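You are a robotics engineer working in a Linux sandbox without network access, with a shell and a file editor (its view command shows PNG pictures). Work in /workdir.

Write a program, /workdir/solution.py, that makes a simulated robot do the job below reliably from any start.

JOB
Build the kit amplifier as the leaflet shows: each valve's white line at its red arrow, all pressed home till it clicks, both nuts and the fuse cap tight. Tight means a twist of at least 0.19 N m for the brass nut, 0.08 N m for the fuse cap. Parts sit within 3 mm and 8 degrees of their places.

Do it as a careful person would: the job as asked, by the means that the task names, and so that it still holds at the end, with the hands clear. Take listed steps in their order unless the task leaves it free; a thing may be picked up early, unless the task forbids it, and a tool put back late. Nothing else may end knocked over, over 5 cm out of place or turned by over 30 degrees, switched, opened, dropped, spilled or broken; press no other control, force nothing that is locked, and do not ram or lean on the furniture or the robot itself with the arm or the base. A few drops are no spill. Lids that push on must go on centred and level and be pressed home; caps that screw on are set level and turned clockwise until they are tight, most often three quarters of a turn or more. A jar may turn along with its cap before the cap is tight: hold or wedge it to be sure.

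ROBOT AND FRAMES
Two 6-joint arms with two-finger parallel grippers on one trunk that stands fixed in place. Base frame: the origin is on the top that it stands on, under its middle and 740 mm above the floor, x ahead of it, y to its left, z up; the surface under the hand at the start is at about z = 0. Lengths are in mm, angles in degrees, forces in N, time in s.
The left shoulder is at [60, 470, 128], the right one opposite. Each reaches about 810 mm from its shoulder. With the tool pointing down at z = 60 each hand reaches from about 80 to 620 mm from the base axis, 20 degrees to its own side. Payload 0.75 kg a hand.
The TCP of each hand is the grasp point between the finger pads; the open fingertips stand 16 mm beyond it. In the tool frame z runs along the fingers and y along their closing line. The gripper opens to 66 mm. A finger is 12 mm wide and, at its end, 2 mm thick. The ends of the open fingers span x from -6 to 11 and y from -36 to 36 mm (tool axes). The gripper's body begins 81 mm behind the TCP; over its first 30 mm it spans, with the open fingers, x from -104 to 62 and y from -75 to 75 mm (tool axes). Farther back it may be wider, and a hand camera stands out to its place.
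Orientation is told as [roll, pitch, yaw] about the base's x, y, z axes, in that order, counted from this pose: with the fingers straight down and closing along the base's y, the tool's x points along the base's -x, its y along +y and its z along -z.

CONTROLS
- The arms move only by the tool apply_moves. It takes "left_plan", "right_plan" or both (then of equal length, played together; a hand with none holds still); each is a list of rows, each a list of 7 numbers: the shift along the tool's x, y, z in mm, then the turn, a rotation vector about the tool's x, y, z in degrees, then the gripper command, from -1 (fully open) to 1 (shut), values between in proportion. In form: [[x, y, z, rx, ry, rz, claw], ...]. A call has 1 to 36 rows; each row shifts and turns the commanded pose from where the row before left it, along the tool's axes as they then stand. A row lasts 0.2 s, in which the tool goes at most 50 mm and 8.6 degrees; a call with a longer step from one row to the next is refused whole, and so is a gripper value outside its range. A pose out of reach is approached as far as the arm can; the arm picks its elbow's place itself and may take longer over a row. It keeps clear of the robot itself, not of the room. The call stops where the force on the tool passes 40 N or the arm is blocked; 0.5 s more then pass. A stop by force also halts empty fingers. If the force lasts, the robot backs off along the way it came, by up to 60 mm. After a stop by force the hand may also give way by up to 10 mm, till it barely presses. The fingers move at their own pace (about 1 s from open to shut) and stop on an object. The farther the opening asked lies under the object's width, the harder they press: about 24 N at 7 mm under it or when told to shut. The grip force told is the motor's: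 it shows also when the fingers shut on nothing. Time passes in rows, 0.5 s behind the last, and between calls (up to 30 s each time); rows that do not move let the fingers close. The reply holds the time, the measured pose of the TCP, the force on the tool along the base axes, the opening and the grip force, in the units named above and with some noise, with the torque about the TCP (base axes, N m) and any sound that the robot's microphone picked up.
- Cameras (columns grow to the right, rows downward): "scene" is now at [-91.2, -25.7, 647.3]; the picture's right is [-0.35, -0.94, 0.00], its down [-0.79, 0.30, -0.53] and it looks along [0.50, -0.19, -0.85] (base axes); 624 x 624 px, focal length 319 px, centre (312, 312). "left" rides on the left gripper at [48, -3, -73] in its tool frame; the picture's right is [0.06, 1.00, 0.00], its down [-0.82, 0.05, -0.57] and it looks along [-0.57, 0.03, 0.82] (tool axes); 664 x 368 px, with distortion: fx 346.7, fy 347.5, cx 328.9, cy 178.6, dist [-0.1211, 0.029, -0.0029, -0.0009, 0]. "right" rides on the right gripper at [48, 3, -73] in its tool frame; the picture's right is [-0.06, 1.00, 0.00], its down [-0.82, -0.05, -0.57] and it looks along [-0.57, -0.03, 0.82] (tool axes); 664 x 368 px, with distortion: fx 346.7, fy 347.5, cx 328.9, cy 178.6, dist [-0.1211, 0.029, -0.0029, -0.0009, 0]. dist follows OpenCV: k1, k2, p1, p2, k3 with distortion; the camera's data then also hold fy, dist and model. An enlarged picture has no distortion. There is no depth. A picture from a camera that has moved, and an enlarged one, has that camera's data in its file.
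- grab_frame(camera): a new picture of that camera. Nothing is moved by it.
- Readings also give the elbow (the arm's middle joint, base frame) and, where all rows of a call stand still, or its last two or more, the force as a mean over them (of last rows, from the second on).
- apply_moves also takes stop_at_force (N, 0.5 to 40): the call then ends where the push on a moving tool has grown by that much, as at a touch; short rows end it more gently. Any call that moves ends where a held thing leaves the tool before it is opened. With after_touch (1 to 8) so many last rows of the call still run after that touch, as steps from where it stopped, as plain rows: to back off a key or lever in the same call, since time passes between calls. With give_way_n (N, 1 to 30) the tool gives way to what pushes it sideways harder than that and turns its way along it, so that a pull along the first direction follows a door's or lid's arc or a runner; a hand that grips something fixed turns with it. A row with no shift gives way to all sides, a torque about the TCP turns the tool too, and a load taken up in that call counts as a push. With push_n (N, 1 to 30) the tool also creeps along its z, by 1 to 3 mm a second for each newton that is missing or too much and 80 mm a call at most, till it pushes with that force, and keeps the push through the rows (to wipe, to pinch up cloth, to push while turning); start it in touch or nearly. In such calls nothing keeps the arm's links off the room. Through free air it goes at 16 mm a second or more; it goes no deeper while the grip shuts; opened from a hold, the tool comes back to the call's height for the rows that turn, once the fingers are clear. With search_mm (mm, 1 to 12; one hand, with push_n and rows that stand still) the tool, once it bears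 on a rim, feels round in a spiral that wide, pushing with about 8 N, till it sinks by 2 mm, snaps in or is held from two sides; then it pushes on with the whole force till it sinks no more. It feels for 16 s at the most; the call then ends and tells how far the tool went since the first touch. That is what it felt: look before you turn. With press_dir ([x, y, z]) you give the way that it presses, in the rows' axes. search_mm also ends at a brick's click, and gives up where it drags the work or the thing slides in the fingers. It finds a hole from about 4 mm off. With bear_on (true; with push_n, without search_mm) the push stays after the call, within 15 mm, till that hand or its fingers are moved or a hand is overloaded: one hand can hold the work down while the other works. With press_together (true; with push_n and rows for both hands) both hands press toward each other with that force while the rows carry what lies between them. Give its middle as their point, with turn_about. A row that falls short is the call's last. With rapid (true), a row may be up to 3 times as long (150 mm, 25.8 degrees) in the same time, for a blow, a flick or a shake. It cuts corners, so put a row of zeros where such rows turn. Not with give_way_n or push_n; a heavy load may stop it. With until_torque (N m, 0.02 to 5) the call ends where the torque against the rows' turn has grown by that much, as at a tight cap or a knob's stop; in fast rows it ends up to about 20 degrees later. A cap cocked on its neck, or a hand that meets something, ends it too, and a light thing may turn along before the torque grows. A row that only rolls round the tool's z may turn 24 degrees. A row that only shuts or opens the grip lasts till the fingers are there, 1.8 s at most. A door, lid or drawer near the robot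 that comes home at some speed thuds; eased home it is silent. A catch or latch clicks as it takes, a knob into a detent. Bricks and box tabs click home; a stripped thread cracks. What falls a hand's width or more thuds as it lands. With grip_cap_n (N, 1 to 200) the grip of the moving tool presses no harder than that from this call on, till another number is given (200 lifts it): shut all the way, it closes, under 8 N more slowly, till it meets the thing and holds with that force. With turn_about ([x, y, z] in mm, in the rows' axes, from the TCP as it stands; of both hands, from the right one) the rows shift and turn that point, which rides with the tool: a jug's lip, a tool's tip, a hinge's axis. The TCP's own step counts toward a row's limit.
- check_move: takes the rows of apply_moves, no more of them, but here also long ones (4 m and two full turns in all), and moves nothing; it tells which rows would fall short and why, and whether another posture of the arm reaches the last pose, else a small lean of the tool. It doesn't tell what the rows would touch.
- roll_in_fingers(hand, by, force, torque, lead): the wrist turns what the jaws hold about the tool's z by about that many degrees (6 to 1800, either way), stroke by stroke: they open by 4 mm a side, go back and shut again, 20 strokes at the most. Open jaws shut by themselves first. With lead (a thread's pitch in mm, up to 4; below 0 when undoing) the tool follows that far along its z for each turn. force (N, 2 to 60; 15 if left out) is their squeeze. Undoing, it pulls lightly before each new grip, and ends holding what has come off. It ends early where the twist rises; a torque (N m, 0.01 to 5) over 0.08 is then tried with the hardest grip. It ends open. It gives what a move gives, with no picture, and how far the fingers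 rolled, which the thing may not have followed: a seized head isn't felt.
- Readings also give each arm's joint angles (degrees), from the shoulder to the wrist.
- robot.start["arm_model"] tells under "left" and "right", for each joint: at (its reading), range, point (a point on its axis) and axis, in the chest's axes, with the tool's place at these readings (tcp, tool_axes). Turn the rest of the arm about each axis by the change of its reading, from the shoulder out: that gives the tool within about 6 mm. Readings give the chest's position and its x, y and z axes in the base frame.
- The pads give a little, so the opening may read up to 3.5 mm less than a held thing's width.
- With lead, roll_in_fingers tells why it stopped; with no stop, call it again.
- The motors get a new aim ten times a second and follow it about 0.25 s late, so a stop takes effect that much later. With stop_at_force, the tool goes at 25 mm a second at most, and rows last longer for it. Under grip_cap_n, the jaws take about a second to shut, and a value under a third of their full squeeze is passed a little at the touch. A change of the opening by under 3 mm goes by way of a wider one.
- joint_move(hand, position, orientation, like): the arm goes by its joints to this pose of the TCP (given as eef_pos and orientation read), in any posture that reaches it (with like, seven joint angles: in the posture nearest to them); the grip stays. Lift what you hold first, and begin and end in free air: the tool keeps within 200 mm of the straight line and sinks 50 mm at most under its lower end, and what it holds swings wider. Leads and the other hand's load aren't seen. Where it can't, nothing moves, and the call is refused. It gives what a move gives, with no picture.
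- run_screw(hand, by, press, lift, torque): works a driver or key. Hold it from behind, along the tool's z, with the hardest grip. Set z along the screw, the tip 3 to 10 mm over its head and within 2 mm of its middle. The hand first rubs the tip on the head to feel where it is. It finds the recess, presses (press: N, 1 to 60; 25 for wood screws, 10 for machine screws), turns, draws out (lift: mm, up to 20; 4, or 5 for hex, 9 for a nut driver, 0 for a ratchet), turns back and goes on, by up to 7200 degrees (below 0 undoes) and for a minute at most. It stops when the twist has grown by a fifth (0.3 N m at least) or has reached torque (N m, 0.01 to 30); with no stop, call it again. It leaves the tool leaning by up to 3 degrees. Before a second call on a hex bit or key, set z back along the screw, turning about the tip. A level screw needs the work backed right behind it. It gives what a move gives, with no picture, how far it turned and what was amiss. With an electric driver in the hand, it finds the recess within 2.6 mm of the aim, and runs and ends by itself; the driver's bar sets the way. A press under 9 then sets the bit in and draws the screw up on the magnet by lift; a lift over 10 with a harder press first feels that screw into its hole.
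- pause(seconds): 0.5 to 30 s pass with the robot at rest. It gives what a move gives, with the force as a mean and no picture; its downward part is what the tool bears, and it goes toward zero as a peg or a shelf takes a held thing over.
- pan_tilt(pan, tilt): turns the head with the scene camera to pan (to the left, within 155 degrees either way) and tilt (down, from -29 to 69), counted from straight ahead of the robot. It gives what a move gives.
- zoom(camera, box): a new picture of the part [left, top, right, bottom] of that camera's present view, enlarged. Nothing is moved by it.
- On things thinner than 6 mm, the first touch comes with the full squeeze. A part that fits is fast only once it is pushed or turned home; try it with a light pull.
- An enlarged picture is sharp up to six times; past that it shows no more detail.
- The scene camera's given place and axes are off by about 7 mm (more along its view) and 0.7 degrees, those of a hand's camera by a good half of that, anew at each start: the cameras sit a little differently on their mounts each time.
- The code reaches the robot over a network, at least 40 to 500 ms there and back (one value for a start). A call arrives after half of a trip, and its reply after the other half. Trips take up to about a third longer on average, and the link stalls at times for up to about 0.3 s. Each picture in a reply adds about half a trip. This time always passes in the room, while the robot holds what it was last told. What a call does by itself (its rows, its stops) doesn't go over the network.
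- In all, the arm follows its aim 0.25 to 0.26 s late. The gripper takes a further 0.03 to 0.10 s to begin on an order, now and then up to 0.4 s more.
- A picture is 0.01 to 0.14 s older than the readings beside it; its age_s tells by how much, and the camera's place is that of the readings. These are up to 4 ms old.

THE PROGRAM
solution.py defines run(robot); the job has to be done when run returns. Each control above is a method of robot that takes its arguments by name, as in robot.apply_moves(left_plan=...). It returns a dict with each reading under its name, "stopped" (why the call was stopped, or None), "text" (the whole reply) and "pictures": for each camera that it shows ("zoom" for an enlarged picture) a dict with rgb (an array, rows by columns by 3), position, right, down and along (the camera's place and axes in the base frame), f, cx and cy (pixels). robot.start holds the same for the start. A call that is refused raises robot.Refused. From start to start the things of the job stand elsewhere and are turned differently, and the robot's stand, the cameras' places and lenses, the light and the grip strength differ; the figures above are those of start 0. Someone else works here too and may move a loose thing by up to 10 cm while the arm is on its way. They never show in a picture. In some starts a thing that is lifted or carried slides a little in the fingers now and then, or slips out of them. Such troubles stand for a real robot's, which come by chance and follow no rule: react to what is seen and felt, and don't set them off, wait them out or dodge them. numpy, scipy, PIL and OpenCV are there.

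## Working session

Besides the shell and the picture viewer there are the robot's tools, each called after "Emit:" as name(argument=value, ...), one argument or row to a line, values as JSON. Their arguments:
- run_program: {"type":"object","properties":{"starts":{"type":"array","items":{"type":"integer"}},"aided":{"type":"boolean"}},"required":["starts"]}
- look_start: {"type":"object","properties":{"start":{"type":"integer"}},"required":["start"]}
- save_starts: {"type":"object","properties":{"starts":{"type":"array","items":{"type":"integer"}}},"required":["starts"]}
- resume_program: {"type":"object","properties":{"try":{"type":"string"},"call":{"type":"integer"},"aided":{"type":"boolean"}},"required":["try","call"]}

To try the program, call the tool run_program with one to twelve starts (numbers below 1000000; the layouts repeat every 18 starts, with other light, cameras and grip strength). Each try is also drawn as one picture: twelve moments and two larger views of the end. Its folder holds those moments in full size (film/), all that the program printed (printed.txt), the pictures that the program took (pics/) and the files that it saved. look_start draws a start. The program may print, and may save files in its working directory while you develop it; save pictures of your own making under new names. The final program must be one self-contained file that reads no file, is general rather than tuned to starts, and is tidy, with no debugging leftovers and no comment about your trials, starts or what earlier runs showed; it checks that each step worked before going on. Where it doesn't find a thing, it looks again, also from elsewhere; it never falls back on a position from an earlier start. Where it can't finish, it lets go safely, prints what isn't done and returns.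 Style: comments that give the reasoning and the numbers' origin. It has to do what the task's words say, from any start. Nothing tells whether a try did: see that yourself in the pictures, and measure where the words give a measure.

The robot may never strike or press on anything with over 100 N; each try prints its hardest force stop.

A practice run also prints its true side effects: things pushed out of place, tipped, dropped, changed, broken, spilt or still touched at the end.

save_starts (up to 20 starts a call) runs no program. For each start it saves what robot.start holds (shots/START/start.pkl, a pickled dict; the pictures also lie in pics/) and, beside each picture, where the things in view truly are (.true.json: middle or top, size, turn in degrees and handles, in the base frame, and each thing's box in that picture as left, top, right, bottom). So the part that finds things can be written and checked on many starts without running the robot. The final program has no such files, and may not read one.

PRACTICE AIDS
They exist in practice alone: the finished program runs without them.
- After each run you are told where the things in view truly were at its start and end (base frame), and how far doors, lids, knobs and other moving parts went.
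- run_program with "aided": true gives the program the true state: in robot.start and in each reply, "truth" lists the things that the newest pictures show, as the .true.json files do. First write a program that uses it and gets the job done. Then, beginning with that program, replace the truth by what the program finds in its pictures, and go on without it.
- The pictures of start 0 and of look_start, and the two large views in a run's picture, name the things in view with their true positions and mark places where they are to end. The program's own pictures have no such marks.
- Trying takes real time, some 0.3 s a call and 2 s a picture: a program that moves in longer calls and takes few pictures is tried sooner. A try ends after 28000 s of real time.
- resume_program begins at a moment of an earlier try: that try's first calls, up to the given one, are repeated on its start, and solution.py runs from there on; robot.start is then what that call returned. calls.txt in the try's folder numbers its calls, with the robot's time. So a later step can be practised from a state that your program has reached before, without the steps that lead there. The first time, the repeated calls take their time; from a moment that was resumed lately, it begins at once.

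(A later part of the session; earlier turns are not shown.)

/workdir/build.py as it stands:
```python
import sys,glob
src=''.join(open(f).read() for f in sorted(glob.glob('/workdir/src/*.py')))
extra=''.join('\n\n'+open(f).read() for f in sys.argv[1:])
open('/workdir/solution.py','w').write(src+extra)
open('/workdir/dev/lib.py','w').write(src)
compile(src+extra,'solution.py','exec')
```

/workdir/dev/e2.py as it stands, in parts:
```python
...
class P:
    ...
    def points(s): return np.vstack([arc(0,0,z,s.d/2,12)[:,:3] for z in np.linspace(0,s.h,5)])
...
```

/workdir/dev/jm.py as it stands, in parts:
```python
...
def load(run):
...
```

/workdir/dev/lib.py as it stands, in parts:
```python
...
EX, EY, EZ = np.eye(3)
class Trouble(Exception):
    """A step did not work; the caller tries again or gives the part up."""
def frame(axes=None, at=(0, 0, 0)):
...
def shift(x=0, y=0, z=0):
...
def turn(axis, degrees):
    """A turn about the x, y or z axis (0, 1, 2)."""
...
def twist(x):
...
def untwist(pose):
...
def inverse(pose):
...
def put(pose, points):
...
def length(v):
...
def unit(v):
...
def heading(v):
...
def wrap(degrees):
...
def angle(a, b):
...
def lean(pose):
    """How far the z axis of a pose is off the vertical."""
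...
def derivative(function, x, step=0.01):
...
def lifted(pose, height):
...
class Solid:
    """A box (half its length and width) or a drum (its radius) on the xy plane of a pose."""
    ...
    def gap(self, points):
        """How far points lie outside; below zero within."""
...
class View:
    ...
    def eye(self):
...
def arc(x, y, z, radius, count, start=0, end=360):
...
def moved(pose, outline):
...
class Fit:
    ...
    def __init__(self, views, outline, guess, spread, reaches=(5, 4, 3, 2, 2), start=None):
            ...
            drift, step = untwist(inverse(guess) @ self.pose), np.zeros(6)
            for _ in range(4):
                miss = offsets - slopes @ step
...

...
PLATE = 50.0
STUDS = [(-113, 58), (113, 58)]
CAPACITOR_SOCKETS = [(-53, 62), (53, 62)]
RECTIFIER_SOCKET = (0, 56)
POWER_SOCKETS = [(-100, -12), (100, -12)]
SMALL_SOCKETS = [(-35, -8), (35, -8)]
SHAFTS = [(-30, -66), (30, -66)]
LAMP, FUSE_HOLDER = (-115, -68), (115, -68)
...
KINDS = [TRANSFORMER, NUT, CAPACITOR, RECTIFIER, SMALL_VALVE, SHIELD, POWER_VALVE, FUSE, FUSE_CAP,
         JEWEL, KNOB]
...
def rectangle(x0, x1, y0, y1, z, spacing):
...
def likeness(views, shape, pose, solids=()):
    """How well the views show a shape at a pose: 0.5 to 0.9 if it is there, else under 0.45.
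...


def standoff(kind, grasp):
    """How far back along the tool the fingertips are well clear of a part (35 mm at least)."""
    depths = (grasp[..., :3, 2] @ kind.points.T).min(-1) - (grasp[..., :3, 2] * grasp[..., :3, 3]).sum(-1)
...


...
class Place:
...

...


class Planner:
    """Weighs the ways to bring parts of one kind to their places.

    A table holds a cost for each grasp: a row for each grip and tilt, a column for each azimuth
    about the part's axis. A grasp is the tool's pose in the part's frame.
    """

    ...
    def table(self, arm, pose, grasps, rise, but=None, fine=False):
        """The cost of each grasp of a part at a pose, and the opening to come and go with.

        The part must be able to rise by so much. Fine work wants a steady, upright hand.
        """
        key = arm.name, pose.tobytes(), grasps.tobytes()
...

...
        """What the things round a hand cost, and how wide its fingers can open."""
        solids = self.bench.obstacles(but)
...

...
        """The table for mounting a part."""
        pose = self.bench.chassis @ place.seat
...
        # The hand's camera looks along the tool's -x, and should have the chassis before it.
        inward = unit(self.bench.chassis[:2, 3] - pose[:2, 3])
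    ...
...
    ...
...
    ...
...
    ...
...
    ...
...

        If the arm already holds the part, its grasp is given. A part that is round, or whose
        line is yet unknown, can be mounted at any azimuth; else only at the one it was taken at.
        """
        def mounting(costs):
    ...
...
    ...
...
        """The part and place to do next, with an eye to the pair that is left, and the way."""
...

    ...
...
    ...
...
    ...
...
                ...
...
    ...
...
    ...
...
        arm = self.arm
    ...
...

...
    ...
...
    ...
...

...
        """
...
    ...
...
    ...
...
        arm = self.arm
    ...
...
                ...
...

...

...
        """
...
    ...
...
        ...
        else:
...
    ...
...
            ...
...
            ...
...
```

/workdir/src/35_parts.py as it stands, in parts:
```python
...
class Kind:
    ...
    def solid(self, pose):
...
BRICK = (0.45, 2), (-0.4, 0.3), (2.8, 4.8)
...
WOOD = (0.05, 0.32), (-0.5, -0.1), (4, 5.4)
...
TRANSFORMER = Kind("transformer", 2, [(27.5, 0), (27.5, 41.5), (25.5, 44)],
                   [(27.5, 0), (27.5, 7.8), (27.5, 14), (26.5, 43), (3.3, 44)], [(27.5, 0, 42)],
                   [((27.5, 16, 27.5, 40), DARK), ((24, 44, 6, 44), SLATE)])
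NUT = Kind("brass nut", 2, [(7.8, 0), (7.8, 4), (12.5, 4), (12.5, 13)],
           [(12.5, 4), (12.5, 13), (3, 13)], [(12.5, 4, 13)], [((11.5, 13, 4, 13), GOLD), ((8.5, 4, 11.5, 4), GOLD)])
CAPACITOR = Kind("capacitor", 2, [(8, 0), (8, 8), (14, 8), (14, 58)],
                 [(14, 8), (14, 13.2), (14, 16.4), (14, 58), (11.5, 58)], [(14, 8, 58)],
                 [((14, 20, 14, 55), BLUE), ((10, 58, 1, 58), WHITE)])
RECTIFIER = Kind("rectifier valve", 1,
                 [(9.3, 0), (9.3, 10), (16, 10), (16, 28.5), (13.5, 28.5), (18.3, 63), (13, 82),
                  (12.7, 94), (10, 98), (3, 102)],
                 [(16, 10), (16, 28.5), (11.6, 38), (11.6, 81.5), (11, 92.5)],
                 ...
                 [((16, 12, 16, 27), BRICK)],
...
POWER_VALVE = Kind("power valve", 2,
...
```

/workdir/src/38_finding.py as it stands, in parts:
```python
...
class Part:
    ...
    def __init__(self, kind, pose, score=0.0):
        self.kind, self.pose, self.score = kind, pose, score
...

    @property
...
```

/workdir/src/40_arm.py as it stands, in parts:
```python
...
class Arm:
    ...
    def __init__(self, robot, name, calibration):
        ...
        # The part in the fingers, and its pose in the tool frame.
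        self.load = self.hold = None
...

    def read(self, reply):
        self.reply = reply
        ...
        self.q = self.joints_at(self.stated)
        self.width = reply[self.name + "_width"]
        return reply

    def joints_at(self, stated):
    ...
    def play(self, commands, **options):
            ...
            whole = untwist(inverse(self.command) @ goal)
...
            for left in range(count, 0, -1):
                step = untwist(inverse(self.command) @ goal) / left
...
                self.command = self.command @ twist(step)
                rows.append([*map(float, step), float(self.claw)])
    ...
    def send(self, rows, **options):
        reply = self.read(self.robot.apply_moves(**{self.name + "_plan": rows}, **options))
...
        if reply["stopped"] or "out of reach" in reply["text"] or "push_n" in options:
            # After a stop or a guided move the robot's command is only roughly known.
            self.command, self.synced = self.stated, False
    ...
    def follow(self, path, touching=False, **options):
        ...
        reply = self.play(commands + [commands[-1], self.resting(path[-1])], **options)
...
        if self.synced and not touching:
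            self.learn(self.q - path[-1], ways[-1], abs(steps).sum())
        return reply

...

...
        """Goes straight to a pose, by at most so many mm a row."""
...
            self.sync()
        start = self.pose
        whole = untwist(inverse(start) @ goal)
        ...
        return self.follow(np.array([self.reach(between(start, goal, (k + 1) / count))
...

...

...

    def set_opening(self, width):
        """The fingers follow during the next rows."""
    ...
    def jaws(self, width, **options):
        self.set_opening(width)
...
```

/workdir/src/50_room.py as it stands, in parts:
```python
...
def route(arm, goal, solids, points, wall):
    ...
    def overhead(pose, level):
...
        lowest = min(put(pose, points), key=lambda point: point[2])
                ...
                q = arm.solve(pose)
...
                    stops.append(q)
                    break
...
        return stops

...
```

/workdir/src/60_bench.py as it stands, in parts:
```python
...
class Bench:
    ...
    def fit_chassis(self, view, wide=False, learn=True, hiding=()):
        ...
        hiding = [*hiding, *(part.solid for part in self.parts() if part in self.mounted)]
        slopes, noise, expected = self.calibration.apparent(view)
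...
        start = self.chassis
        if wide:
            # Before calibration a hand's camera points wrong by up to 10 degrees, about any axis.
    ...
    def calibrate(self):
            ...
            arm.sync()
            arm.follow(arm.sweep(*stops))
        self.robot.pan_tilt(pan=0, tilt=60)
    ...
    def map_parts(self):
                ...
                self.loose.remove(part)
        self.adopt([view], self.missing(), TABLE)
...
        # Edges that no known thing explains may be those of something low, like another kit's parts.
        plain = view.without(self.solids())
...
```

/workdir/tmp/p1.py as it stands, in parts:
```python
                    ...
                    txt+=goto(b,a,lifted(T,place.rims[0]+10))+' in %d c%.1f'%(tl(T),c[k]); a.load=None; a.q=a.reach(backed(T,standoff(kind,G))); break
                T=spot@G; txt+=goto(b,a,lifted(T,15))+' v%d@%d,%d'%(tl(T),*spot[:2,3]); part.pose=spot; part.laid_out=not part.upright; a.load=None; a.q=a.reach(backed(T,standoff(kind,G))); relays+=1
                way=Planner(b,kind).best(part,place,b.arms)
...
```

```bash
cd /workdir; python3 - <<'E'
import re
def sub(f,a,b):
    s=open(f).read(); assert s.count(a)==1,(f,a,s.count(a)); open(f,'w').write(s.replace(a,b))
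f='src/40_arm.py'
sub(f,'''        self.load = self.hold = None

''','''        self.load = self.hold = None
        self.sounds = []

''')
sub(f,'''        self.width = reply[self.name + "_width"]
        return reply
''','''        self.width = reply[self.name + "_width"]
        return reply
''')
sub(f,'''            count = int(max(length(whole[:3]) / 48, length(whole[3:]) / 8.4)) + 1
            for left in range(count, 0, -1):
                step = untwist(inverse(self.command) @ goal) / left
''','''            only_rolls = abs(whole[:5]).max() < 0.02
            count = int(max(length(whole[:3]) / 48, length(whole[3:]) / (23.9 if only_rolls else 8.4))) + 1
            for left in range(count, 0, -1):
                step = untwist(inverse(self.command) @ goal) / left
                step[:5] *= not only_rolls
''')
sub(f,'''        if reply["stopped"] or "out of reach" in reply["text"] or "push_n" in options:
''','''        self.sounds += [reply["heard"]] if "heard" in reply else []
        if reply["stopped"] or "out of reach" in reply["text"] or "push_n" in options:
''')
sub(f,'''        if self.synced and not touching:
            self.learn(self.q - path[-1], ways[-1], abs(steps).sum())
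''','''        if reply["stopped"] and not touching:
            raise Trouble(reply["stopped"])
        if self.synced and not touching:
            self.learn(self.q - path[-1], ways[-1], abs(steps).sum())
''')
sub(f,'''    def line(self, goal, step, **options):
        """Goes straight to a pose, by at most so many mm a row."""
        self.sync()
''','''    def line(self, goal, step, touching=False):
        """Goes straight to a pose, by at most so many mm a row."""
        if not touching:
            self.sync()
''')
sub(f,'''                                     for k in range(count)]), **options)''','''                                     for k in range(count)]), touching)''')
sub(f,'''    def rows(self, step, count=1):
        """Rows that each shift and turn the tool by a twist, with the grip as it is."""
        return [[*map(float, step), self.claw]] * count

''','''    def still(self, count):
        return [[0.0] * 6 + [self.claw]] * count

    def press(self, force, rows=6, **options):
        """Pushes straight down, however the tool leans."""
        return self.send(self.still(rows), push_n=force, press_dir=(-self.pose[2, :3]).tolist(), **options)

''')
sub(f,"return self.send(self.rows(np.zeros(6)), **options)","return self.send(self.still(1), **options)")
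f='src/50_room.py'
sub(f,'''        """Raises the lowest point to a level. Out of reach, the hand leans back over it."""''',
'''        """Raises the lowest point to a level. The hand leans about that point: toward the
        shoulder when it is too far off, away from it when the arm would fold too tightly."""''')
sub(f,'''                if q is not None and q[2] > 30:
                    stops.append(q)
                    break
                pose = shift(*lowest) @ twist(np.r_[0, 0, 0, axis]) @ shift(*-lowest) @ pose
''','''                if q is not None and q[2] > 30 and arm.elbow_y(q) > wall + 36:
                    stops.append(q)
                    break
                sense = -1.5 if joints(arm.shoulder, pose)[2] > 80 else 1
                pose = shift(*lowest) @ twist(np.r_[0, 0, 0, sense * axis]) @ shift(*-lowest) @ pose
''')
f='src/60_bench.py'
sub(f,'''        if arm.follow(arm.sweep(*stops))["stopped"]:
            raise Trouble(f"the {arm.name} arm met something on its way")''','''        arm.follow(arm.sweep(*stops))''')
sub(f,'''        slopes, noise, expected = self.calibration.apparent(view)
        start = self.chassis
''','''        slopes, noise, expected = self.calibration.apparent(view)
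        if not learn:
            expected = expected + np.diag([1.5, 1.5, 0.5, 0.1, 0.1, 0.3]) ** 2
        start = self.chassis
''')
sub(f,'''        self.adopt([view], self.missing(), TABLE)
''','''        self.adopt([view], self.missing(), TABLE)
        plate = Solid(self.chassis, PLATE, half=(150, 95))
        self.adopt([view], self.missing(), np.c_[plate.low, plate.high][:2].ravel(), PLATE)
''')
sub('src/35_parts.py',"BLUE = (-0.8, 0.1), (0.25, 0.8), (3.3, 4.6)","BLUE = (-0.8, 0.1), (0.25, 0.8), (3.3, 5.1)")
E
cat > src/70_plan.py <<'E'


# ---------------------------------------------------------------------------------------------
# Choosing hands, grasps and ways. Costs are rough measures of risk: 1 is worth avoiding.
# ---------------------------------------------------------------------------------------------

# Where the pads meet a part: the height on its axis, and how far beyond the TCP that lies. The
# second grip is nearer the fingertips, for where they would come too near the table.
GRIPS = {TRANSFORMER: [(28, 6), (26, 11)], NUT: [(9, 11), (10, 12.5)],
         CAPACITOR: [(41, 5), (38, 11)], RECTIFIER: [(63, 5), (63, 11)],
         SMALL_VALVE: [(38, 6), (36, 11)], SHIELD: [(38, 6), (36, 11)],
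         POWER_VALVE: [(57, 5), (57, 11)], FUSE: [(28, 12), (27, 14.5)],
         FUSE_CAP: [(22, 10), (24, 12)], JEWEL: [(7.5, 12), (8, 13.5)], KNOB: [(11, 10), (12, 12)]}
KEYED = (*BASES, KNOB)
# Setting a part down on the way and taking it up again; laying it out in the open before that.
DETOUR, LAYING_OUT = 3.0, 17.0


def girth(kind, grasp):
    """The part's width between the pads."""
    slope = grasp[..., :2, 2]
    depth = -(grasp[..., :2, 3] * slope).sum(-1) / ((slope ** 2).sum(-1) + 1e-9)
    height = grasp[..., 2, 3] + grasp[..., 2, 2] * np.where(length(slope) > 0.15, depth, 8)
    return 2 * np.interp(height[..., None] + (-4, 0, 4), *kind.profile.T[::-1]).max(-1)


def standoff(kind, grasp):
    """How far back along the tool the fingertips are well clear of a part (35 mm at least)."""
    depths = (grasp[..., :3, 2] @ kind.points.T).min(-1) - (grasp[..., :3, 2] * grasp[..., :3, 3]).sum(-1)
    return np.maximum(26.5 - depths, 35)


def backed(tools, distances):
    tools = np.array(tools)
    tools[..., :3, 3] -= np.asarray(distances)[..., None] * tools[..., :3, 2]
    return tools


def cheapest(costs):
    return np.unravel_index(costs.argmin(), costs.shape)


class Place:
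    """Where a part belongs: its pose on the chassis, and the heights above that pose at which
    its foot meets a rim on the way down."""

    def __init__(self, kind, at, foot, rims):
        self.kind, self.seat, self.rims = kind, shift(*at, foot), [rim - foot for rim in rims]


class Planner:
    """Weighs the ways to bring parts of one kind to their places.

    A table holds a cost for each grasp: a row for each grip and tilt, a column for each azimuth
    about the part's axis. A grasp is the tool's pose in the part's frame.
    """

    def __init__(self, bench, kind):
        self.bench, self.kind, self.tables, self.free_spots = bench, kind, {}, None
        rows = [(*grip, tilt, 0.4 * k) for k, grip in enumerate(GRIPS[kind])
                for tilt in (0, 12, -12, 25, -25, 45, -45, 60, -60)]
        self.usual = len(rows)
        # A fallen part may leave room only for the very fingertips, and only at one of its ends.
        rows += [(share * kind.height, 13.5, tilt, 1 + 4 * abs(share - 0.55))
                 for share in (0.25, 0.42, 0.6, 0.85) for tilt in (45, -45, 60, -60, 75, -75, 90, -90)]
        self.all_grasps = SPINS @ np.array([shift(z=height) @ turn(1, tilt) @ TOOL_DOWN @ shift(z=-depth)
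                                            for height, depth, tilt, _ in rows])[:, None]
        self.grasps, self.awkward = self.all_grasps[:self.usual], np.array(rows)[:, 3:]

    def table(self, arm, pose, grasps, rise, but=None, fine=False):
        """The cost of each grasp of a part at a pose, and the opening to come and go with.

        The part must be able to rise by so much. Fine work wants a steady, upright hand.
        """
        key = arm.name, pose.tobytes(), grasps.tobytes()
        if key not in self.tables:
            tools, strain = pose @ grasps, self.bench.strain
            leaning = np.degrees(np.arccos(np.clip(-tools[..., 2, 2], -1, 1)))
            costs = (strain(arm, tools) * (1 if fine else 0.5) + (leaning / (15 if fine else 40)) ** 2
                     + 0.3 * strain(arm, lifted(tools, rise))
                     + 0.1 * strain(arm, backed(tools, standoff(self.kind, grasps))))
            costs[leaning > 75] = np.inf
            openings, girths = np.zeros(costs.shape), girth(self.kind, grasps).round()
            for width in np.unique(girths[np.isfinite(costs)]):
                these = np.isfinite(costs) & (girths == width)
                extra, openings[these] = self.room(tools[these], width, but, not fine)
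                costs[these] += extra
            self.tables[key] = costs, openings
        return self.tables[key]

    def room(self, tools, width, but, on_table):
        """What the things round a hand cost, and how wide its fingers can open."""
        solids = self.bench.obstacles(but)
        gaps = clearances(solids, tools, BODY_POINTS)
        costs, openings = np.full(len(tools), np.inf), np.zeros(len(tools))
        for margin, needed, cost in ((9, 4, 0), (5, 3, 1), (3, 1.5, 3), (2, -1, 10)):
            left = np.flatnonzero(np.isinf(costs) & (gaps > 3))
            if len(left):
                opening = min(width + 2 * margin, OPENING)
                # Below the fingertips 1 mm is enough: hence the lift.
                fits = left[clearances(solids, lifted(tools[left], needed - 1),
                                       finger_points(opening)) > needed]
                costs[fits], openings[fits] = cost, opening
        if on_table:
            tips = np.array([(x, side * (width / 2 + out), 13, 1)
                             for x in (-5, 5) for side in (-1, 1) for out in (6, 13)])
            tips = (tips @ tools.transpose(0, 2, 1))[..., :3]
            costs += 8 * (self.bench.cluttered(tips) * (tips[..., 2] < 18)).mean(1)
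        return costs + (np.maximum(15 - gaps, 0) / 8) ** 2, openings

    def at_place(self, arm, place, grasps, but):
        """The table for mounting a part."""
        pose = self.bench.chassis @ place.seat
        costs, openings = self.table(arm, pose, grasps, place.rims[0] + 10, but, fine=True)
        # The hand's camera looks along the tool's -x, and should have the chassis before it.
        inward = unit(self.bench.chassis[:2, 3] - pose[:2, 3])
        return costs + 0.3 * (1 + (pose @ grasps)[..., :2, 0] @ inward), openings

    def stroke(self, arm, part):
        """For screwing a part down: (cost, first grasp, degrees free to turn clockwise, opening)."""
        costs, openings = self.table(arm, part.pose, self.grasps, 10, part, fine=True)
        free = (costs < costs.min(1)[:, None] + 3.5) & (self.bench.strain(arm, part.pose @ self.grasps) < 8)
        steps = np.cumprod([np.roll(free, k, 1) for k in range(29)], 0).sum(0) - 1
        costs = costs.min(1)[:, None] + self.awkward[:self.usual] + 25 / np.maximum(steps, 0.1)
        row, column = cheapest(costs)
        passed = (column - np.arange(max(steps[row, column], 0) + 1)) % len(AZIMUTHS)
        return costs[row, column], self.grasps[row, column], 10 * steps[row, column], openings[row, passed].min()

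    def spots(self, radius):
        """Bare places of a radius on the table, and what each costs."""
        bench = self.bench
        spots = table_spots(bench.mosaic, (0, 560, -560, 480), 30)
        gaps = np.min([solid.gap(spots + 5 * EZ) for solid in bench.obstacles()], 0) - radius
        keep = (gaps > 14) & bench.in_sight(bench.mosaic, spots + 25 * EZ)
        spots, gaps = spots[keep], gaps[keep]
        around = spots[:, None] + np.vstack([arc(0, 0, 3, r, 12)[:, :3]
                                             for r in (5, radius, radius + 12)])
        return spots, 20 * bench.cluttered(around).mean(1) + (np.maximum(40 - gaps, 0) / 20) ** 2

    def likely_spots(self, radius, target, *uses):
        """The few spots most worth weighing in full, judged by reach alone; a use is an arm and
        its grasps."""
        if self.free_spots is None or self.free_spots[0] != radius:
            self.free_spots = radius, *self.spots(radius)
        _, spots, own = self.free_spots
        places = np.array([shift(*spot) for spot in spots]).reshape(-1, 1, 1, 4, 4)
        costs, chosen = own + length(spots - target) / 500, []
        for arm, grasps in uses:
            tools = places @ grasps[:, ::3]
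            costs = costs + (0.6 * self.bench.strain(arm, lifted(tools, 20))
                             + 3 * (1 + tools[..., 2, 2])).min((1, 2))
        for k in np.argsort(costs)[:np.isfinite(costs).sum()]:
            if len(chosen) < 3 and all(length(spots[k] - spots[j]) > 50 for j in chosen):
                chosen.append(k)
        return [(shift(*spots[k]), own[k]) for k in chosen]

    def laid_out(self, arm):
        """Yields (cost, pose) for laying the held part flat where a better grasp is free."""
        kind, grasp = self.kind, inverse(arm.hold)
        flat = turn(1, 90) @ shift(*-kind.middle) @ min(SPINS, key=lambda spin: (spin @ grasp)[0, 3])
        flat = SPINS[::3] @ lifted(flat, kind.radius)
        for spot, cost in self.likely_spots(kind.height / 2 + 8, arm.pose[:3, 3], (arm, self.grasps[:5])):
            for pose in spot @ flat:
                down = self.table(arm, pose, grasp[None, None], 15, arm.load)[0].min()
                # Only a grasp that leans well toward the part's top can stand it up.
                yield cost + down + self.table(arm, pose, self.grasps[14:], 25, arm.load)[0].min(), pose

    def ways(self, part, place, arm, direct):
        """Yields (cost, grasp, opening to take it with, pose to set it down in or None) for an arm.

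        If the arm already holds the part, its grasp is given. A part that is round, or whose
        line is yet unknown, can be mounted at any azimuth; else only at the one it was taken at.
        """
        def mounting(costs):
            if self.kind not in KEYED:
                return np.broadcast_to(costs.min(1)[:, None], costs.shape)
            if part.marked:
                return costs
            luck = np.minimum(costs, costs.min() + DETOUR + 1).mean(1)
            return np.broadcast_to(luck[:, None], costs.shape)

        if arm.load is part:
            grasps = (SPINS @ inverse(arm.hold))[None]
            taking, openings = np.where(AZIMUTHS == 0, 0, np.inf)[None], np.zeros((1, 36))
        else:
            grasps = self.grasps if part.upright else self.all_grasps
            taking, openings = self.table(arm, part.pose, grasps, 25, part)
            taking = taking + self.awkward[:len(grasps)]
        if np.isinf(taking).all():
            return
        usable = taking.min(1) < taking.min() + 12
        grasps, taking, openings = grasps[usable], taking[usable], openings[usable]
        if direct:
            costs = taking + mounting(self.at_place(arm, place, grasps, arm.load)[0])
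            best = cheapest(costs)
            yield costs[best], grasps[best], openings[best], None
            if costs[best] < taking.min() + DETOUR + 1:
                return
        target = put(self.bench.chassis, place.seat[:3, 3])
        for taker in self.bench.arms:
            later = self.at_place(taker, place, self.grasps, arm.load)[0] + self.awkward[:self.usual]
            if np.isinf(later).all():
                continue
            # By the time it is taken up again its line is known.
            if not (self.kind in KEYED and part.marked):
                later = np.broadcast_to(later.min(1)[:, None], later.shape)
            for spot, cost in self.likely_spots(self.kind.radius, target, (arm, grasps), (taker, self.grasps[:5])):
                down = self.table(arm, spot, grasps, 15, arm.load)[0]
                up = self.table(taker, spot, self.grasps, 25, arm.load)[0]
                for k, spin in enumerate(SPINS):
                    first = taking + np.roll(down, -k, 1)
                    second = min((np.roll(up, -k, 1) + later).min(), 40)
                    best = cheapest(first)
                    yield DETOUR + cost + first[best] + second, grasps[best], openings[best], spot @ spin

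    def best(self, part, place, arms, direct=True):
        """The cheapest way: (cost, arm, grasp, opening, pose to set the part down in or None)."""
        ways = [(way[0], arm, *way[1:]) for arm in arms for way in self.ways(part, place, arm, direct)]
        least = min([way[0] for way in ways], default=np.inf)
        for arm in arms if least > LAYING_OUT and not part.upright else ():
            if arm.load is part:
                ways += [(LAYING_OUT + cost, arm, None, None, pose) for cost, pose in self.laid_out(arm)]
            elif not part.laid_out:
                costs, openings = self.table(arm, part.pose, self.all_grasps, 25, part)
                best = cheapest(costs + self.awkward)
                ways.append((LAYING_OUT + costs[best], arm, self.all_grasps[best], openings[best], None))
        return min(ways, key=lambda way: way[0], default=(np.inf,))

    def choose(self, parts, places):
        """The part and place to do next, with an eye to the pair that is left, and the way."""
        ways = {(part, place): self.best(part, place, self.bench.arms) for part in parts for place in places}

        def in_all(pair):
            rest = [way[0] for other, way in ways.items() if not set(other) & set(pair)]
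            return ways[pair][0] + 0.9 * min(min(rest, default=0), 30)

        pair = min(ways, key=in_all)
        return *pair, ways[pair]
E
python3 - <<'E'
def sub(f,a,b):
    s=open(f).read(); assert s.count(a)==1,(f,a,s.count(a)); open(f,'w').write(s.replace(a,b))
sub('/workdir/src/38_finding.py','''        self.marked = False
''','''        self.marked = self.laid_out = False
        self.seat = None
''')
E
cat > src/75_handling.py <<'E'


# ---------------------------------------------------------------------------------------------
# Taking, showing, plugging in and screwing down
# ---------------------------------------------------------------------------------------------

# The samples of an enlarged picture share the shape's own errors, so a spread has to be ten
# times tighter to keep its weight against them.
ENLARGED = 0.1
LATCHED = CAPACITOR, RECTIFIER, SMALL_VALVE, SHIELD, POWER_VALVE, JEWEL, KNOB
# How far a part goes down its thread, the thread's pitch, and the twist in N m to stop at: a
# third and more above what counts as tight.
THREADS = {NUT: (5.6, 1.0, 0.27), FUSE_CAP: (4.0, 2.0, 0.13)}


class Handler:
    """What one arm does with parts."""

    def __init__(self, bench, arm):
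        self.bench, self.arm = bench, arm

    @property
    def held(self):
        return self.arm.pose @ self.arm.hold

    def tool_for(self, pose):
        return pose @ inverse(self.arm.hold)

    def close_look(self, part, pose, spread, reach, camera=None):
        """An enlarged picture of a part that should be within reach mm of a pose, and its fit."""
        view = self.bench.look(camera or self.arm.name, put(pose, part.kind.points), reach + 4)
        return view, recognised(view, part.kind, pose, spread, self.bench.solids(part), reach)

    @staticmethod
    def follow_pointer(view, seen):
        """Turns a knob's pose to its pointer; returns whether that showed."""
        degrees = pointer_turn(view, seen.pose) if seen.kind is KNOB else None
        if degrees is not None:
            seen.pose = seen.pose @ turn(2, degrees)
        return degrees is not None

    # Taking

    def locate(self, part):
        """Looks at a loose part from close by; returns whether it lies much as was thought."""
        bench, kind = self.bench, part.kind
        spread = (6, 6, 0.5, 0.2, 0.2, 0.1) if part.upright else (4, 4, 4, 4, 4, 0.1)
        view, seen = self.close_look(part, part.pose, ENLARGED * np.array(spread), 12)
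        if seen.score < (0.5 if kind in (FUSE_CAP, KNOB, NUT, JEWEL) and part.upright else 0.33):
            bench.loose.remove(part)
            zone = np.repeat(part.centre[:2], 2) + (-120, 120, -120, 120)
            if not bench.adopt([bench.look(self.arm.name)], {kind: 1}, zone) and seen.score > 0.2:
                bench.lookalikes.append(part)
            raise Trouble(f"the {kind.name} is not where it was seen")
        if not part.upright:
            seen.pose = rested(kind, seen.pose, view.eye, bench.supports())
        part.marked |= self.follow_pointer(view, seen)
        change = untwist(inverse(part.pose) @ seen.pose)
        part.pose = seen.pose
        return length(change[:3]) < 7 and length(change[3:]) < 10

    def pick(self, part, grasp, opening):
        """Takes a part up. Returns False, hands empty, if its grasp has to be chosen anew."""
        bench, arm, kind = self.bench, self.arm, part.kind
        bench.take_turn(arm)
        arm.set_opening(opening)
        bench.travel(arm, backed(part.pose @ grasp, standoff(kind, grasp)))
        if not self.locate(part):
            return False
        tool = part.pose @ grasp
        arm.line(backed(tool, standoff(kind, grasp) - 7), 8)
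        arm.settle(backed(tool, standoff(kind, grasp) - 7), 1.3)
        arm.line(tool, 6)
        arm.settle(tool, 1.0)
        arm.jaws(0)
        # The pads centre the part between them; along and across them it stays where it was.
        miss = untwist(inverse(tool) @ arm.pose)
        arm.load, arm.hold = part, shift(-miss[0], 0, -miss[2]) @ inverse(grasp)
        self.feel_hold()
        arm.line(lifted(arm.pose, 25), 6)
        self.check_hold()
        return True

    def holds(self):
        """The pads give by up to 3.5 mm; a part that is caught askew reads wider."""
        arm = self.arm
        return -5 < arm.width - girth(arm.load.kind, inverse(arm.hold)) < 6 and arm.width > 2

    def feel_hold(self):
        if not self.holds():
            raise Trouble(f"the fingers do not hold the {self.arm.load.kind.name}")

    def hold_spread(self, loose):
        """The covariance of a held part's pose. Between flat pads it can slide along x and z and
        swing about y, but little else."""
        about = inverse(self.arm.hold) @ shift(z=8)
        _, slopes = derivative(lambda x: untwist(about @ twist(x) @ inverse(about)), np.zeros(6))
        spread = ENLARGED * (np.array([3, 0.8, 1.5, 0.7, 4, 0.3]) + np.repeat([loose, 0], 3))
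        return slopes @ np.diag(spread ** 2) @ slopes.T

    def check_hold(self):
        """Sees how the part lies in the fingers: it may have slid."""
        self.feel_hold()
        arm, part = self.arm, self.arm.load
        view, seen = self.close_look(part, self.held, self.hold_spread(0), 7)
        if seen.score > 0.3:
            part.marked |= self.follow_pointer(view, seen)
            arm.hold = inverse(arm.pose) @ seen.pose

    def find_line(self):
        """Turns a valve before the scene camera till two views agree on its white line.

        A gleam on the base looks like the line, but doesn't turn with the valve.
        """
        bench, arm, part = self.bench, self.arm, self.arm.load
        poses = shift(260, np.sign(arm.shoulder[1]) * 230, 190) @ SPINS
        facings = np.array([heading(put(inverse(pose), bench.overview.eye)) for pose in poses])
        costs = bench.strain(arm, self.tool_for(poses))
        costs += abs(joints(arm.shoulder, self.tool_for(poses))[:, 5] - arm.q[5]) / 100
        contrasts, guess, part.marked = np.zeros((0, 360)), 270 if part.marked else None, False
        while np.isfinite(costs).any():
            if guess is None:
                unseen = np.isnan(contrasts).all(0)
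                wanted = -(unseen & (abs(wrap(DEGREES - facings[:, None])) < 45)).sum(1) / 10
            else:
                wanted = (wrap(facings - guess) / 15) ** 2
            k = np.nanargmin(costs + wanted)
            costs[abs(wrap(facings - facings[k])) < 25] = np.inf
            bench.travel(arm, self.tool_for(poses[k]))
            self.feel_hold()
            view, seen = self.close_look(part, self.held, self.hold_spread(2), 8, "scene")
            if seen.score > 0.25:
                contrasts = np.vstack([contrasts, line_contrast(view, part.kind, seen.pose)])
                guess, confirmed = agreed_line(contrasts)
                if confirmed:
                    arm.hold, part.marked = arm.hold @ turn(2, guess + 90), True
                    return

    # Putting down

    def lower(self, pose, height, step, touching=True):
        self.arm.line(self.tool_for(lifted(pose, height)), step, touching)

    def hover(self, pose, height, within):
        """Brings the held part's foot to rest over a pose."""
        self.lower(pose, height, 5, touching=False)
        self.arm.settle(self.tool_for(lifted(pose, height)), within, self.arm.hold[:3, 3])

    def let_go(self, opening):
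        """Opens before anything else moves: the latches give way to a light pull."""
        arm = self.arm
        distance = standoff(arm.load.kind, inverse(arm.hold))
        arm.jaws(opening)
        arm.load = None
        arm.line(backed(arm.pose, distance), 9)

    def set_down(self, pose):
        bench, arm, part = self.bench, self.arm, self.arm.load
        bench.travel(arm, self.tool_for(lifted(pose, 15)))
        self.check_hold()
        opening = Planner(bench, part.kind).table(arm, pose, inverse(arm.hold)[None, None], 15, part)[1]
        self.hover(pose, 4, 1.5)
        # The arm is soft: aiming 3 mm too low rests the part with a few newtons.
        self.lower(pose, -3, 1.7)
        self.feel_hold()
        part.pose = shift(*(self.held - pose)[:2, 3]) @ pose
        part.laid_out |= not part.upright
        self.let_go(max(opening[0, 0], arm.width + 8))

    # Mounting

    def sight_chassis(self):
        """The chassis as this hand sees it from where it is."""
        bench, arm = self.bench, self.arm
        view = bench.look(arm.name)
        hiding = [arm.load.kind.solid(self.held)] if arm.load else []
        for wide in (False, True):
            fit = bench.fit_chassis(view, wide, learn=False, hiding=hiding)
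            if fit.sound and length(untwist(inverse(bench.chassis) @ fit.pose)[:3]) < 12:
                return fit.pose
        raise Trouble("the chassis is not where it was seen")

    def insert(self, seat, place):
        """Lowers the held part over each rim and presses it home; returns whether it got there.

        A straight descent is gentlest. Only a part that catches on a rim is felt into its hole.
        """
        def height():
            return (self.held - seat)[2, 3]

        arm, latched = self.arm, place.kind in LATCHED
        arm.sounds.clear()
        for rim in place.rims:
            if arm.synced:
                self.hover(seat, rim + 4, 0.4)
                self.lower(seat, max(rim - 7, 0), 1.5)
            if height() > rim - 3 and "snap" not in arm.sounds:
                arm.press(8, 2, search_mm=5)
        if arm.synced and "snap" not in arm.sounds:
            self.lower(seat, -2, 3)
        for force in (10, 16) if latched else (5,):
            if "snap" not in arm.sounds:
                arm.press(force)
        self.check_hold()
        return arm.sounds[-1:] == ["snap"] if latched else height() < 3 and lean(self.held) < 7

    def mount(self, place):
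        bench, arm, part, kind = self.bench, self.arm, self.arm.load, place.kind
        grasps = (SPINS @ inverse(arm.hold))[None]
        costs, openings = Planner(bench, kind).at_place(arm, place, grasps, part)
        k = 0 if kind in KEYED else costs.argmin()
        clear = place.rims[0] + 10
        bench.travel(arm, self.tool_for(lifted(bench.chassis @ place.seat @ SPINS[k], clear)))
        # A key that doesn't find its slot is tried a little to either side.
        for aside in (0, 0, 6, -6):
            self.check_hold()
            seat = self.sight_chassis() @ place.seat @ SPINS[k] @ turn(2, aside)
            if self.insert(seat, place):
                break
            self.lower(seat, clear, 5)
            arm.sync()
        else:
            raise Trouble(f"the {kind.name} does not go home")
        part.seat = place.seat
        bench.loose.remove(part)
        bench.mounted.append(part)
        self.let_go(max(openings[0, k], arm.width + 6))
        bench.fit_chassis(bench.look(arm.name))

    def tighten(self, part, grasp, span, opening):
        """Screws a part down, stroke by stroke, till two grips running meet the twist."""
        bench, arm = self.bench, self.arm
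        travel, pitch, torque = THREADS[part.kind]
        bench.take_turn(arm)
        arm.set_opening(opening)
        bench.travel(arm, backed(bench.chassis @ part.seat @ grasp, standoff(part.kind, grasp)))
        start = self.sight_chassis() @ part.seat
        turned, firm = 0.0, 0
        while firm < 2:
            if turned > 360 * (travel / pitch + 3):
                raise Trouble(f"the {part.kind.name} does not get tight")
            pose = lifted(start, -min(pitch * turned / 360, travel))
            arm.line(pose @ grasp, 8)
            arm.settle(pose @ grasp, 0.6)
            arm.jaws(0)
            if abs(arm.width - girth(part.kind, grasp)) > 5:
                raise Trouble(f"the fingers miss the {part.kind.name}")
            # A stop takes effect 0.25 s late, so the last turn is slow, in one call a grip.
            left = 360 * (travel / pitch - 1) - turned
            degrees = np.arange(0, min(span, left) + 1, 20) if left > 60 else np.arange(0, min(span, 130) + 1, 4)
            path = np.array([arm.reach(lifted(pose, -1 - pitch * d / 360) @ turn(2, -d) @ grasp) for d in degrees])
            stopped = arm.follow(path, touching=True, until_torque=torque)["stopped"]
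            gone = degrees[abs(path - arm.q).sum(1).argmin()]
            turned += gone
            firm = 0 if not stopped else firm + 1 if gone < 25 else 1
            arm.jaws(opening)
            arm.sync()
            if firm < 2:
                arm.follow(np.array([arm.reach(pose @ turn(2, -d) @ grasp)
                                     for d in np.linspace(gone, 0, int(gone / 20) + 2)]))
        arm.line(backed(arm.pose, standoff(part.kind, grasp)), 9)
        part.seat = lifted(part.seat, -travel)
E
cat >> src/38_finding.py <<'E'


def agreed_line(contrasts):
    """The degree at which all views that have it in sight show a line (None if there is none),
    and whether two of them do. The line's contrast is 40 and more, the grain's under 10."""
    nearby = np.fmax.reduce([np.roll(contrasts, k, 1) for k in range(-4, 5)]) + 0 * contrasts
    least = np.nan_to_num(np.fmin.reduce(nearby))
    best = least.argmax()
    if least[best] < 14:
        return None, False
    seeing = contrasts[np.isfinite(contrasts[:, best])]
    return np.mean([peak(view, best, 14) for view in seeing]), len(seeing) > 1
E
cat > src/80_job.py <<'E'


# ---------------------------------------------------------------------------------------------
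# The job
# ---------------------------------------------------------------------------------------------

def steps():
    """The leaflet's steps in their order: a kind of part and its places."""
    listed = [(TRANSFORMER, STUDS, 50, [108]), (NUT, STUDS, 99.6, [108]),
              (CAPACITOR, CAPACITOR_SOCKETS, 50.5, [58.7]), (RECTIFIER, [RECTIFIER_SOCKET], 50.5, [60.7]),
              (SMALL_VALVE, SMALL_SOCKETS, 50.5, [57.7]), (SHIELD, SMALL_SOCKETS, 50, [108, 57.7]),
              (POWER_VALVE, POWER_SOCKETS, 50.5, [60.7]), (FUSE, [FUSE_HOLDER], 54, [68]),
              (FUSE_CAP, [FUSE_HOLDER], 62, [86, 68]), (JEWEL, [LAMP], 51.5, [61]), (KNOB, SHAFTS, 53, [63.5])]
    return [Step(kind, [Place(kind, at, foot, rims) for at in places]) for kind, places, foot, rims in listed]


class Step:
    """The places still to be filled with a kind of part, and the parts still to be screwed down."""

    def __init__(self, kind, places):
        self.kind, self.places, self.slack = kind, places, []

    @property
    def done(self):
        return not self.places and not self.slack


class Job:
    def __init__(self, robot):
        self.bench, self.steps = Bench(robot), steps()

    def build(self):
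        self.bench.calibrate()
        self.bench.survey()
        for step in self.steps:
            troubles = 0
            while not step.done:
                try:
                    self.advance(step)
                except Trouble as trouble:
                    print(f"{step.kind.name}: {trouble}")
                    troubles += 1
                    if troubles > 6:
                        raise
                    self.recover(step)

    def advance(self, step):
        """Screws down a part that is on its thread, or else mounts the next."""
        bench, kind = self.bench, step.kind
        if step.slack:
            bench.parts()
            planner = Planner(bench, kind)
            (cost, *stroke), arm = min(((planner.stroke(arm, step.slack[0]), arm) for arm in bench.arms),
                                       key=lambda option: option[0][0])
            if cost > 100:
                raise Trouble("no room to turn it")
            Handler(bench, arm).tighten(step.slack[0], *stroke)
            step.slack.pop(0)
            return
        if not any(part.kind is kind for part in bench.loose):
            bench.search(kind)
        parts = [part for part in bench.loose if part.kind is kind]
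        part, place, way = Planner(bench, kind).choose(parts, step.places)
        try:
            self.deliver(part, place, way)
        finally:
            if part in bench.mounted:
                step.places.remove(place)
                step.slack += [part] * (kind in THREADS)

    def deliver(self, part, place, way):
        """Takes a part to its place, by way of the table where it needs another hand or grasp."""
        bench, kind = self.bench, part.kind
        for _ in range(6):
            if np.isinf(way[0]):
                raise Trouble("no hand can get at it")
            _, arm, grasp, opening, _ = way
            handler = Handler(bench, arm)
            if handler.pick(part, grasp, opening):
                if kind in BASES and angle(arm.hold[:3, 2], -EZ) < 50:
                    handler.find_line()
                way = Planner(bench, kind).best(part, place, [arm], part.marked or kind not in KEYED)
                if np.isinf(way[0]):
                    raise Trouble("there is nowhere to take it")
                if way[4] is None:
                    return handler.mount(place)
                handler.set_down(way[4])
            way = Planner(bench, kind).best(part, place, bench.arms)
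        raise Trouble("no grasp suits its place")

    def recover(self, step):
        """Empties the hands and maps the table anew."""
        for arm in self.bench.arms:
            self.empty(arm, step)
        self.bench.survey()

    def empty(self, arm, step):
        """Puts down what a hand still holds, and draws the open hand back."""
        bench, handler, part = self.bench, Handler(self.bench, arm), arm.load
        if part and handler.holds():
            arm.line(lifted(arm.pose, 20), 6, touching=True)
            way = Planner(bench, part.kind).best(part, step.places[0], [arm], direct=False)
            if np.isfinite(way[0]):
                return handler.set_down(way[4])
        if part:
            bench.loose.remove(part)
            arm.load = None
        if arm.claw == 1:
            arm.jaws(arm.width + 14)
            arm.line(backed(arm.pose, 35), 9)


def run(robot):
    job = Job(robot)
    try:
        job.build()
    except Trouble as trouble:
        print(f"Stopping: {trouble}")
    for arm in job.bench.arms:
        job.bench.park(arm)
    for step in job.steps:
        if not step.done:
            print(f"Not done: {step.kind.name}")
E
python3 build.py && sed -i 's/part,place,way=choose(pl,parts,places)/part,place,way=pl.choose(parts,places)/; s/for kind,places in steps():/for kind,places in [(s.kind,s.places) for s in steps()]:/; s/girth(kind)/girth(kind,G)/g; s/pl.at_place(a,place,(SPINS@G)\[None\])/pl.at_place(a,place,(SPINS@G)[None],part)/; s/place.rise+6/place.rims[0]+10/; s/part.pose=spot;/part.pose=spot; part.laid_out=not part.upright;/; s/range(4):/range(5):/' tmp/p1.py && (python3 tmp/p1.py 20 21 22 > tmp/o1.txt 2>&1 & python3 tmp/p1.py 23 29 30 > tmp/o2.txt 2>&1; wait; cat tmp/o1.txt tmp/o2.txt)
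```

```text
20 50s relays 5 rectifier valve 9: r^24/9 v60@45,-155 r^12/9 in 12 c0.8 | small valve 9: r^31/9 v60@45,-185 r^12/9 in 12 c0.9
21 44s relays 6 small valve 21: r^20/3 v3@555,-453 r^45/9 v45@105,205 l^0/9 in 0 c0.1
22 34s relays 3 rectifier valve 7: r^29/9 v60@45,-155 r^12/9 in 12 c0.7
23 47s relays 5 power valve 14: r^36/3 v60@15,-125 r^0/8 in 0 c0.0
29 45s relays 5 small valve 11: r^32/3 v60@45,-185 r^0/9 in 0 c0.0 | fuse cap 1:!no clear way r^0/9!no clear way in 0 c0.1
30 54s relays 8 power valve 8: r^37/8 v60@15,-215 r^0/8 in 0 c0.0
```

```bash
cd /workdir; cat > dev/hooks.py <<'E'
import pickle, time, traceback, sys, os, inspect
np.set_printoptions(precision=1, suppress=True, linewidth=220)
START=int(os.getcwd().split('start')[-1]) if 'start' in os.path.basename(os.getcwd()) else -1
LOG=open('log.txt','w')
def log(*a): print('%6.1f'%SPY.t,'#%d'%SPY.n,*a,file=LOG,flush=True)
TN={TRANSFORMER:'output transformer',CAPACITOR:'plug-in capacitor'}
class Spy:
    """dev only: logs every call"""
    def __init__(s, robot):
        s._r=robot; s.start=robot.start; s.Refused=robot.Refused; s.log=[]; s.n=0; s.truth=robot.start.get('truth') or []; s.t=0; s.pics=[]; s.bench=None
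    def __getattr__(s, name):
        def call(**kw):
            try: r=getattr(s._r,name)(**kw)
            except s.Refused as e: log('REFUSED',name,str(e)[:200]); raise
            s.n+=1; s.t=r.get('t',s.t)
            if r.get('pictures'): s.truth=r.get('truth') or []
            s.log.append(dict(n=s.n,name=name,kw=kw,by=[f.f_code.co_name for f in frames()][:7],r={k:v for k,v in r.items() if k not in('pictures','truth','text')}))
            extra=[l.split('; the commanded')[0] for l in r['text'].split('\n') if not l.startswith(('t:','left_','right_','chest','head pan','left joints','right joints','taken')) and 'it has an f' not in l and l.strip()]
            if extra and name not in('grab_frame','zoom'): log('      [%s]'%name,' | '.join(extra))
            return r
        return call
def frames():
    f=sys._getframe(2)
    while f: yield f; f=f.f_back
def true_of(kind,near):
    c=[t for t in SPY.truth if t['name']==TN.get(kind,kind.name)]
    t=min(c,key=lambda t:length(np.array(t['centre'])-near),default=None)
    return t if t and length(np.array(t['centre'])-near)<120 else None
def world():
    """true frame -> my frame, by the chassis"""
    c=[t for t in SPY.truth if 'chassis' in t['name']]
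    if c: SPY.W=SPY.bench.chassis@inverse(shift(*c[0]['centre'][:2])@turn(2,c[0]['yaw']))
    return getattr(SPY,'W',np.eye(4))
def vs_truth(kind,pose):
    W=world(); c=put(pose,kind.middle); t=true_of(kind,put(inverse(W),c))
    if not t: return 'no truth'
    return 'true-mine %s yaw %.0f tilt %s z %s'%(put(W,t['centre'])-c,wrap(t['yaw']+heading(W[:,0])-heading(pose[:,0])),t.get('tilt'),t.get('foot_top_z'))
def hook(cls,name,before=None,after=None):
    f=getattr(cls,name)
    def g(self,*a,**k):
        x=before(self,*a,**k) if before else None
        r=f(self,*a,**k)
        if after: after(self,r,x,*a,**k)
        return r
    g.__code__=g.__code__.replace(co_name='_'); setattr(cls,name,g)
def keep_view(b,v,x,pic,cam):
    by=[f.f_code.co_name for f in frames() if f.f_code.co_name not in('_','look','close_look')]
    SPY.pics.append(dict(n=SPY.n,t=SPY.t,p={**{k:q for k,q in pic.items() if k!='rgb'},'png':cv2.imencode('.webp',pic['rgb'],[cv2.IMWRITE_WEBP_QUALITY,95])[1]},cam=cam,pose=v.pose,tag=by[0],by=by[:4],chassis=b.chassis,tool={a.name:(a.pose,a.width) for a in b.arms},truth=SPY.truth,
        parts=[(KINDS.index(p.kind),p.pose,p in b.mounted) for p in b.parts()]))
hook(Bench,'view',after=keep_view)
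def looked(h,r,x,part,pose,spread,reach,camera=None):
    v,seen=r; p=SPY.pics[-1]; p.update(kind=KINDS.index(part.kind),guess=pose,spread=spread,seen=seen.pose,score=seen.score)
    d=untwist(inverse(h.arm.pose)@seen.pose@shift(*part.kind.middle))[:3]-untwist(inverse(h.arm.pose)@pose@shift(*part.kind.middle))[:3]
    log('   look',p['tag'],'%.2f'%seen.score,'moved(tool)',d,'turn %.1f'%angle(pose[:3,2],seen.pose[:3,2]),'w',h.arm.width,vs_truth(part.kind,seen.pose))
hook(Handler,'close_look',after=looked)
hook(Bench,'fit_chassis',before=lambda b,*a,**k:b.chassis,after=lambda b,f,x,v,*a,**k:log('   chassis',v.camera,'sup %.2f hits %d'%(f.support,f.hits),untwist(inverse(x)@f.pose),'' if f.sound else 'UNSOUND',a,k.get('learn','')))
hook(Handler,'pick',before=lambda h,p,g,o:log('PICK',p.kind.name,h.arm.name,'at',p.centre,'lean %.0f'%lean(p.pose),'tilt %.0f'%angle(g[:3,2],-EZ),'open',o,'score %.2f'%p.score))
hook(Handler,'set_down',before=lambda h,p:(log('SET DOWN',p[:3,3]),h.arm.load)[1],after=lambda h,r,p,pose:h.close_look(p,p.pose,ENLARGED*np.array([6,6,.5,.2,.2,.1]),8) if EXTRA else None)
def mounted(h,r,p,place):
    h.bench.parts(); log('   mounted',vs_truth(p.kind,p.pose),'likeness %.2f'%likeness([LASTVIEW[0]],p.kind,p.pose,h.bench.solids(p)))
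LASTVIEW=[None]; hook(Bench,'look',after=lambda b,v,x,*a,**k:LASTVIEW.__setitem__(0,v))
hook(Handler,'mount',before=lambda h,pl:(log('MOUNT',pl.kind.name,pl.seat[:2,3]),h.arm.load)[1],after=mounted)
SEAT=[None]
def state(a,tag):
    r=a.reply; n=a.name
    log('    ',tag,untwist(inverse(SEAT[0])@a.pose@a.hold) if a.load and SEAT[0] is not None else '','F',r.get(n+'_mean force',r[n+'_wrist_force']),r[n+'_moment'],'w',a.width,'' if a.synced else 'unsynced')
hook(Handler,'insert',before=lambda h,s,pl:SEAT.__setitem__(0,s),after=lambda h,r,x,s,pl:(log('   inserted',r,h.arm.sounds,'tool lean %.0f'%angle(h.arm.pose[:3,2],-EZ)),SEAT.__setitem__(0,None)))
hook(Handler,'hover',before=lambda h,*a:SPY.n,after=lambda h,r,n,*a:state(h.arm,'hover(%d)'%(SPY.n-n)) if SEAT[0] is not None else None)
hook(Handler,'lower',after=lambda h,r,x,p,ht,st,touching=True:state(h.arm,'lower %.0f'%ht) if touching else None)
hook(Arm,'press',after=lambda a,r,x,f,*aa,**k:state(a,'press %d %s'%(f,k or '')))
hook(Handler,'find_line',after=lambda h,r,x:log('   line',h.arm.load.marked))
_agreed=agreed_line
def agreed_line(c):
    r=_agreed(c); log('     contrast max %.0f at %d ->'%(np.nanmax(c[-1]),np.nanargmax(c[-1])) if np.isfinite(c[-1]).any() else 'nan',r); return r
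def turned(a,r,q0,path,**k):
    if 'until_torque' in k: log('    stroke',len(path),'q7 %.0f -> %.0f'%(q0[5],a.q[5]),'M',r[a.name+'_moment'],'F',r[a.name+'_wrist_force'],'w',a.width,'off',(a.pose-a.pose_at(path[0]))[:3,3])
hook(Arm,'follow',before=lambda a,*x,**k:a.q,after=lambda a,r,q0,path,*x,**k:turned(a,r,q0,path,**k))
hook(Handler,'tighten',before=lambda h,p,g,s,o:log('TIGHTEN',p.kind.name,h.arm.name,'span',s,'open',o,'tilt %.0f'%angle(g[:3,2],-EZ)),after=lambda h,r,x,p,*a:(h.bench.parts(),h.bench.look(h.arm.name),log('   tightened',vs_truth(p.kind,p.pose))) if EXTRA else None)
hook(Bench,'survey',before=lambda b:log('SURVEY'),after=lambda b,r,x:log('   missing',[k.name for k in b.missing()],'racks',len(b.racks),'leaflets',len(b.leaflets),'fallen',[p.kind.name for p in b.loose if not p.upright],'min score %.2f'%min([p.score for p in b.loose]+[1])))
hook(Bench,'search',before=lambda b,k:log('SEARCH',k.name))
hook(Job,'recover',before=lambda j,s:log('RECOVER',repr(sys.exc_info()[1]),[f.name for f in traceback.extract_tb(sys.exc_info()[2]) if f.name!='_']))
hook(Bench,'__init__',after=lambda b,r,x,robot:setattr(SPY,'bench',b))
EXTRA=True; ONLY={}
_steps=steps
def steps():
    return [s for i,s in enumerate(_steps()) if i in ONLY.get(START,range(99))]
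_run=run
def run(robot):
    global SPY
    SPY=Spy(robot); T=time.time(); C=time.process_time()
    try: _run(SPY)
    except Exception: traceback.print_exc(file=sys.stdout); traceback.print_exc(file=LOG)
    try:
        b=SPY.bench; b.look('scene',put(b.chassis,rectangle(-150,150,-95,95,80,30)[:,:3]),30)
        for p in b.mounted: log('END',p.kind.name,vs_truth(p.kind,b.chassis@p.seat))
    except Exception: traceback.print_exc(file=LOG)
    pickle.dump(SPY.log,open('calls.pkl','wb')); pickle.dump(SPY.pics,open('pics.pkl','wb')); print('real %.0f cpu %.0f sim %.0f calls %d'%(time.time()-T,time.process_time()-C,SPY.t,SPY.n))
E
echo "ONLY={9:[0,1],10:[2,3,6],13:[4,5],14:[7,8,9,10]}" > dev/only.py; python3 build.py dev/hooks.py dev/only.py
```

```text
(no output)
```

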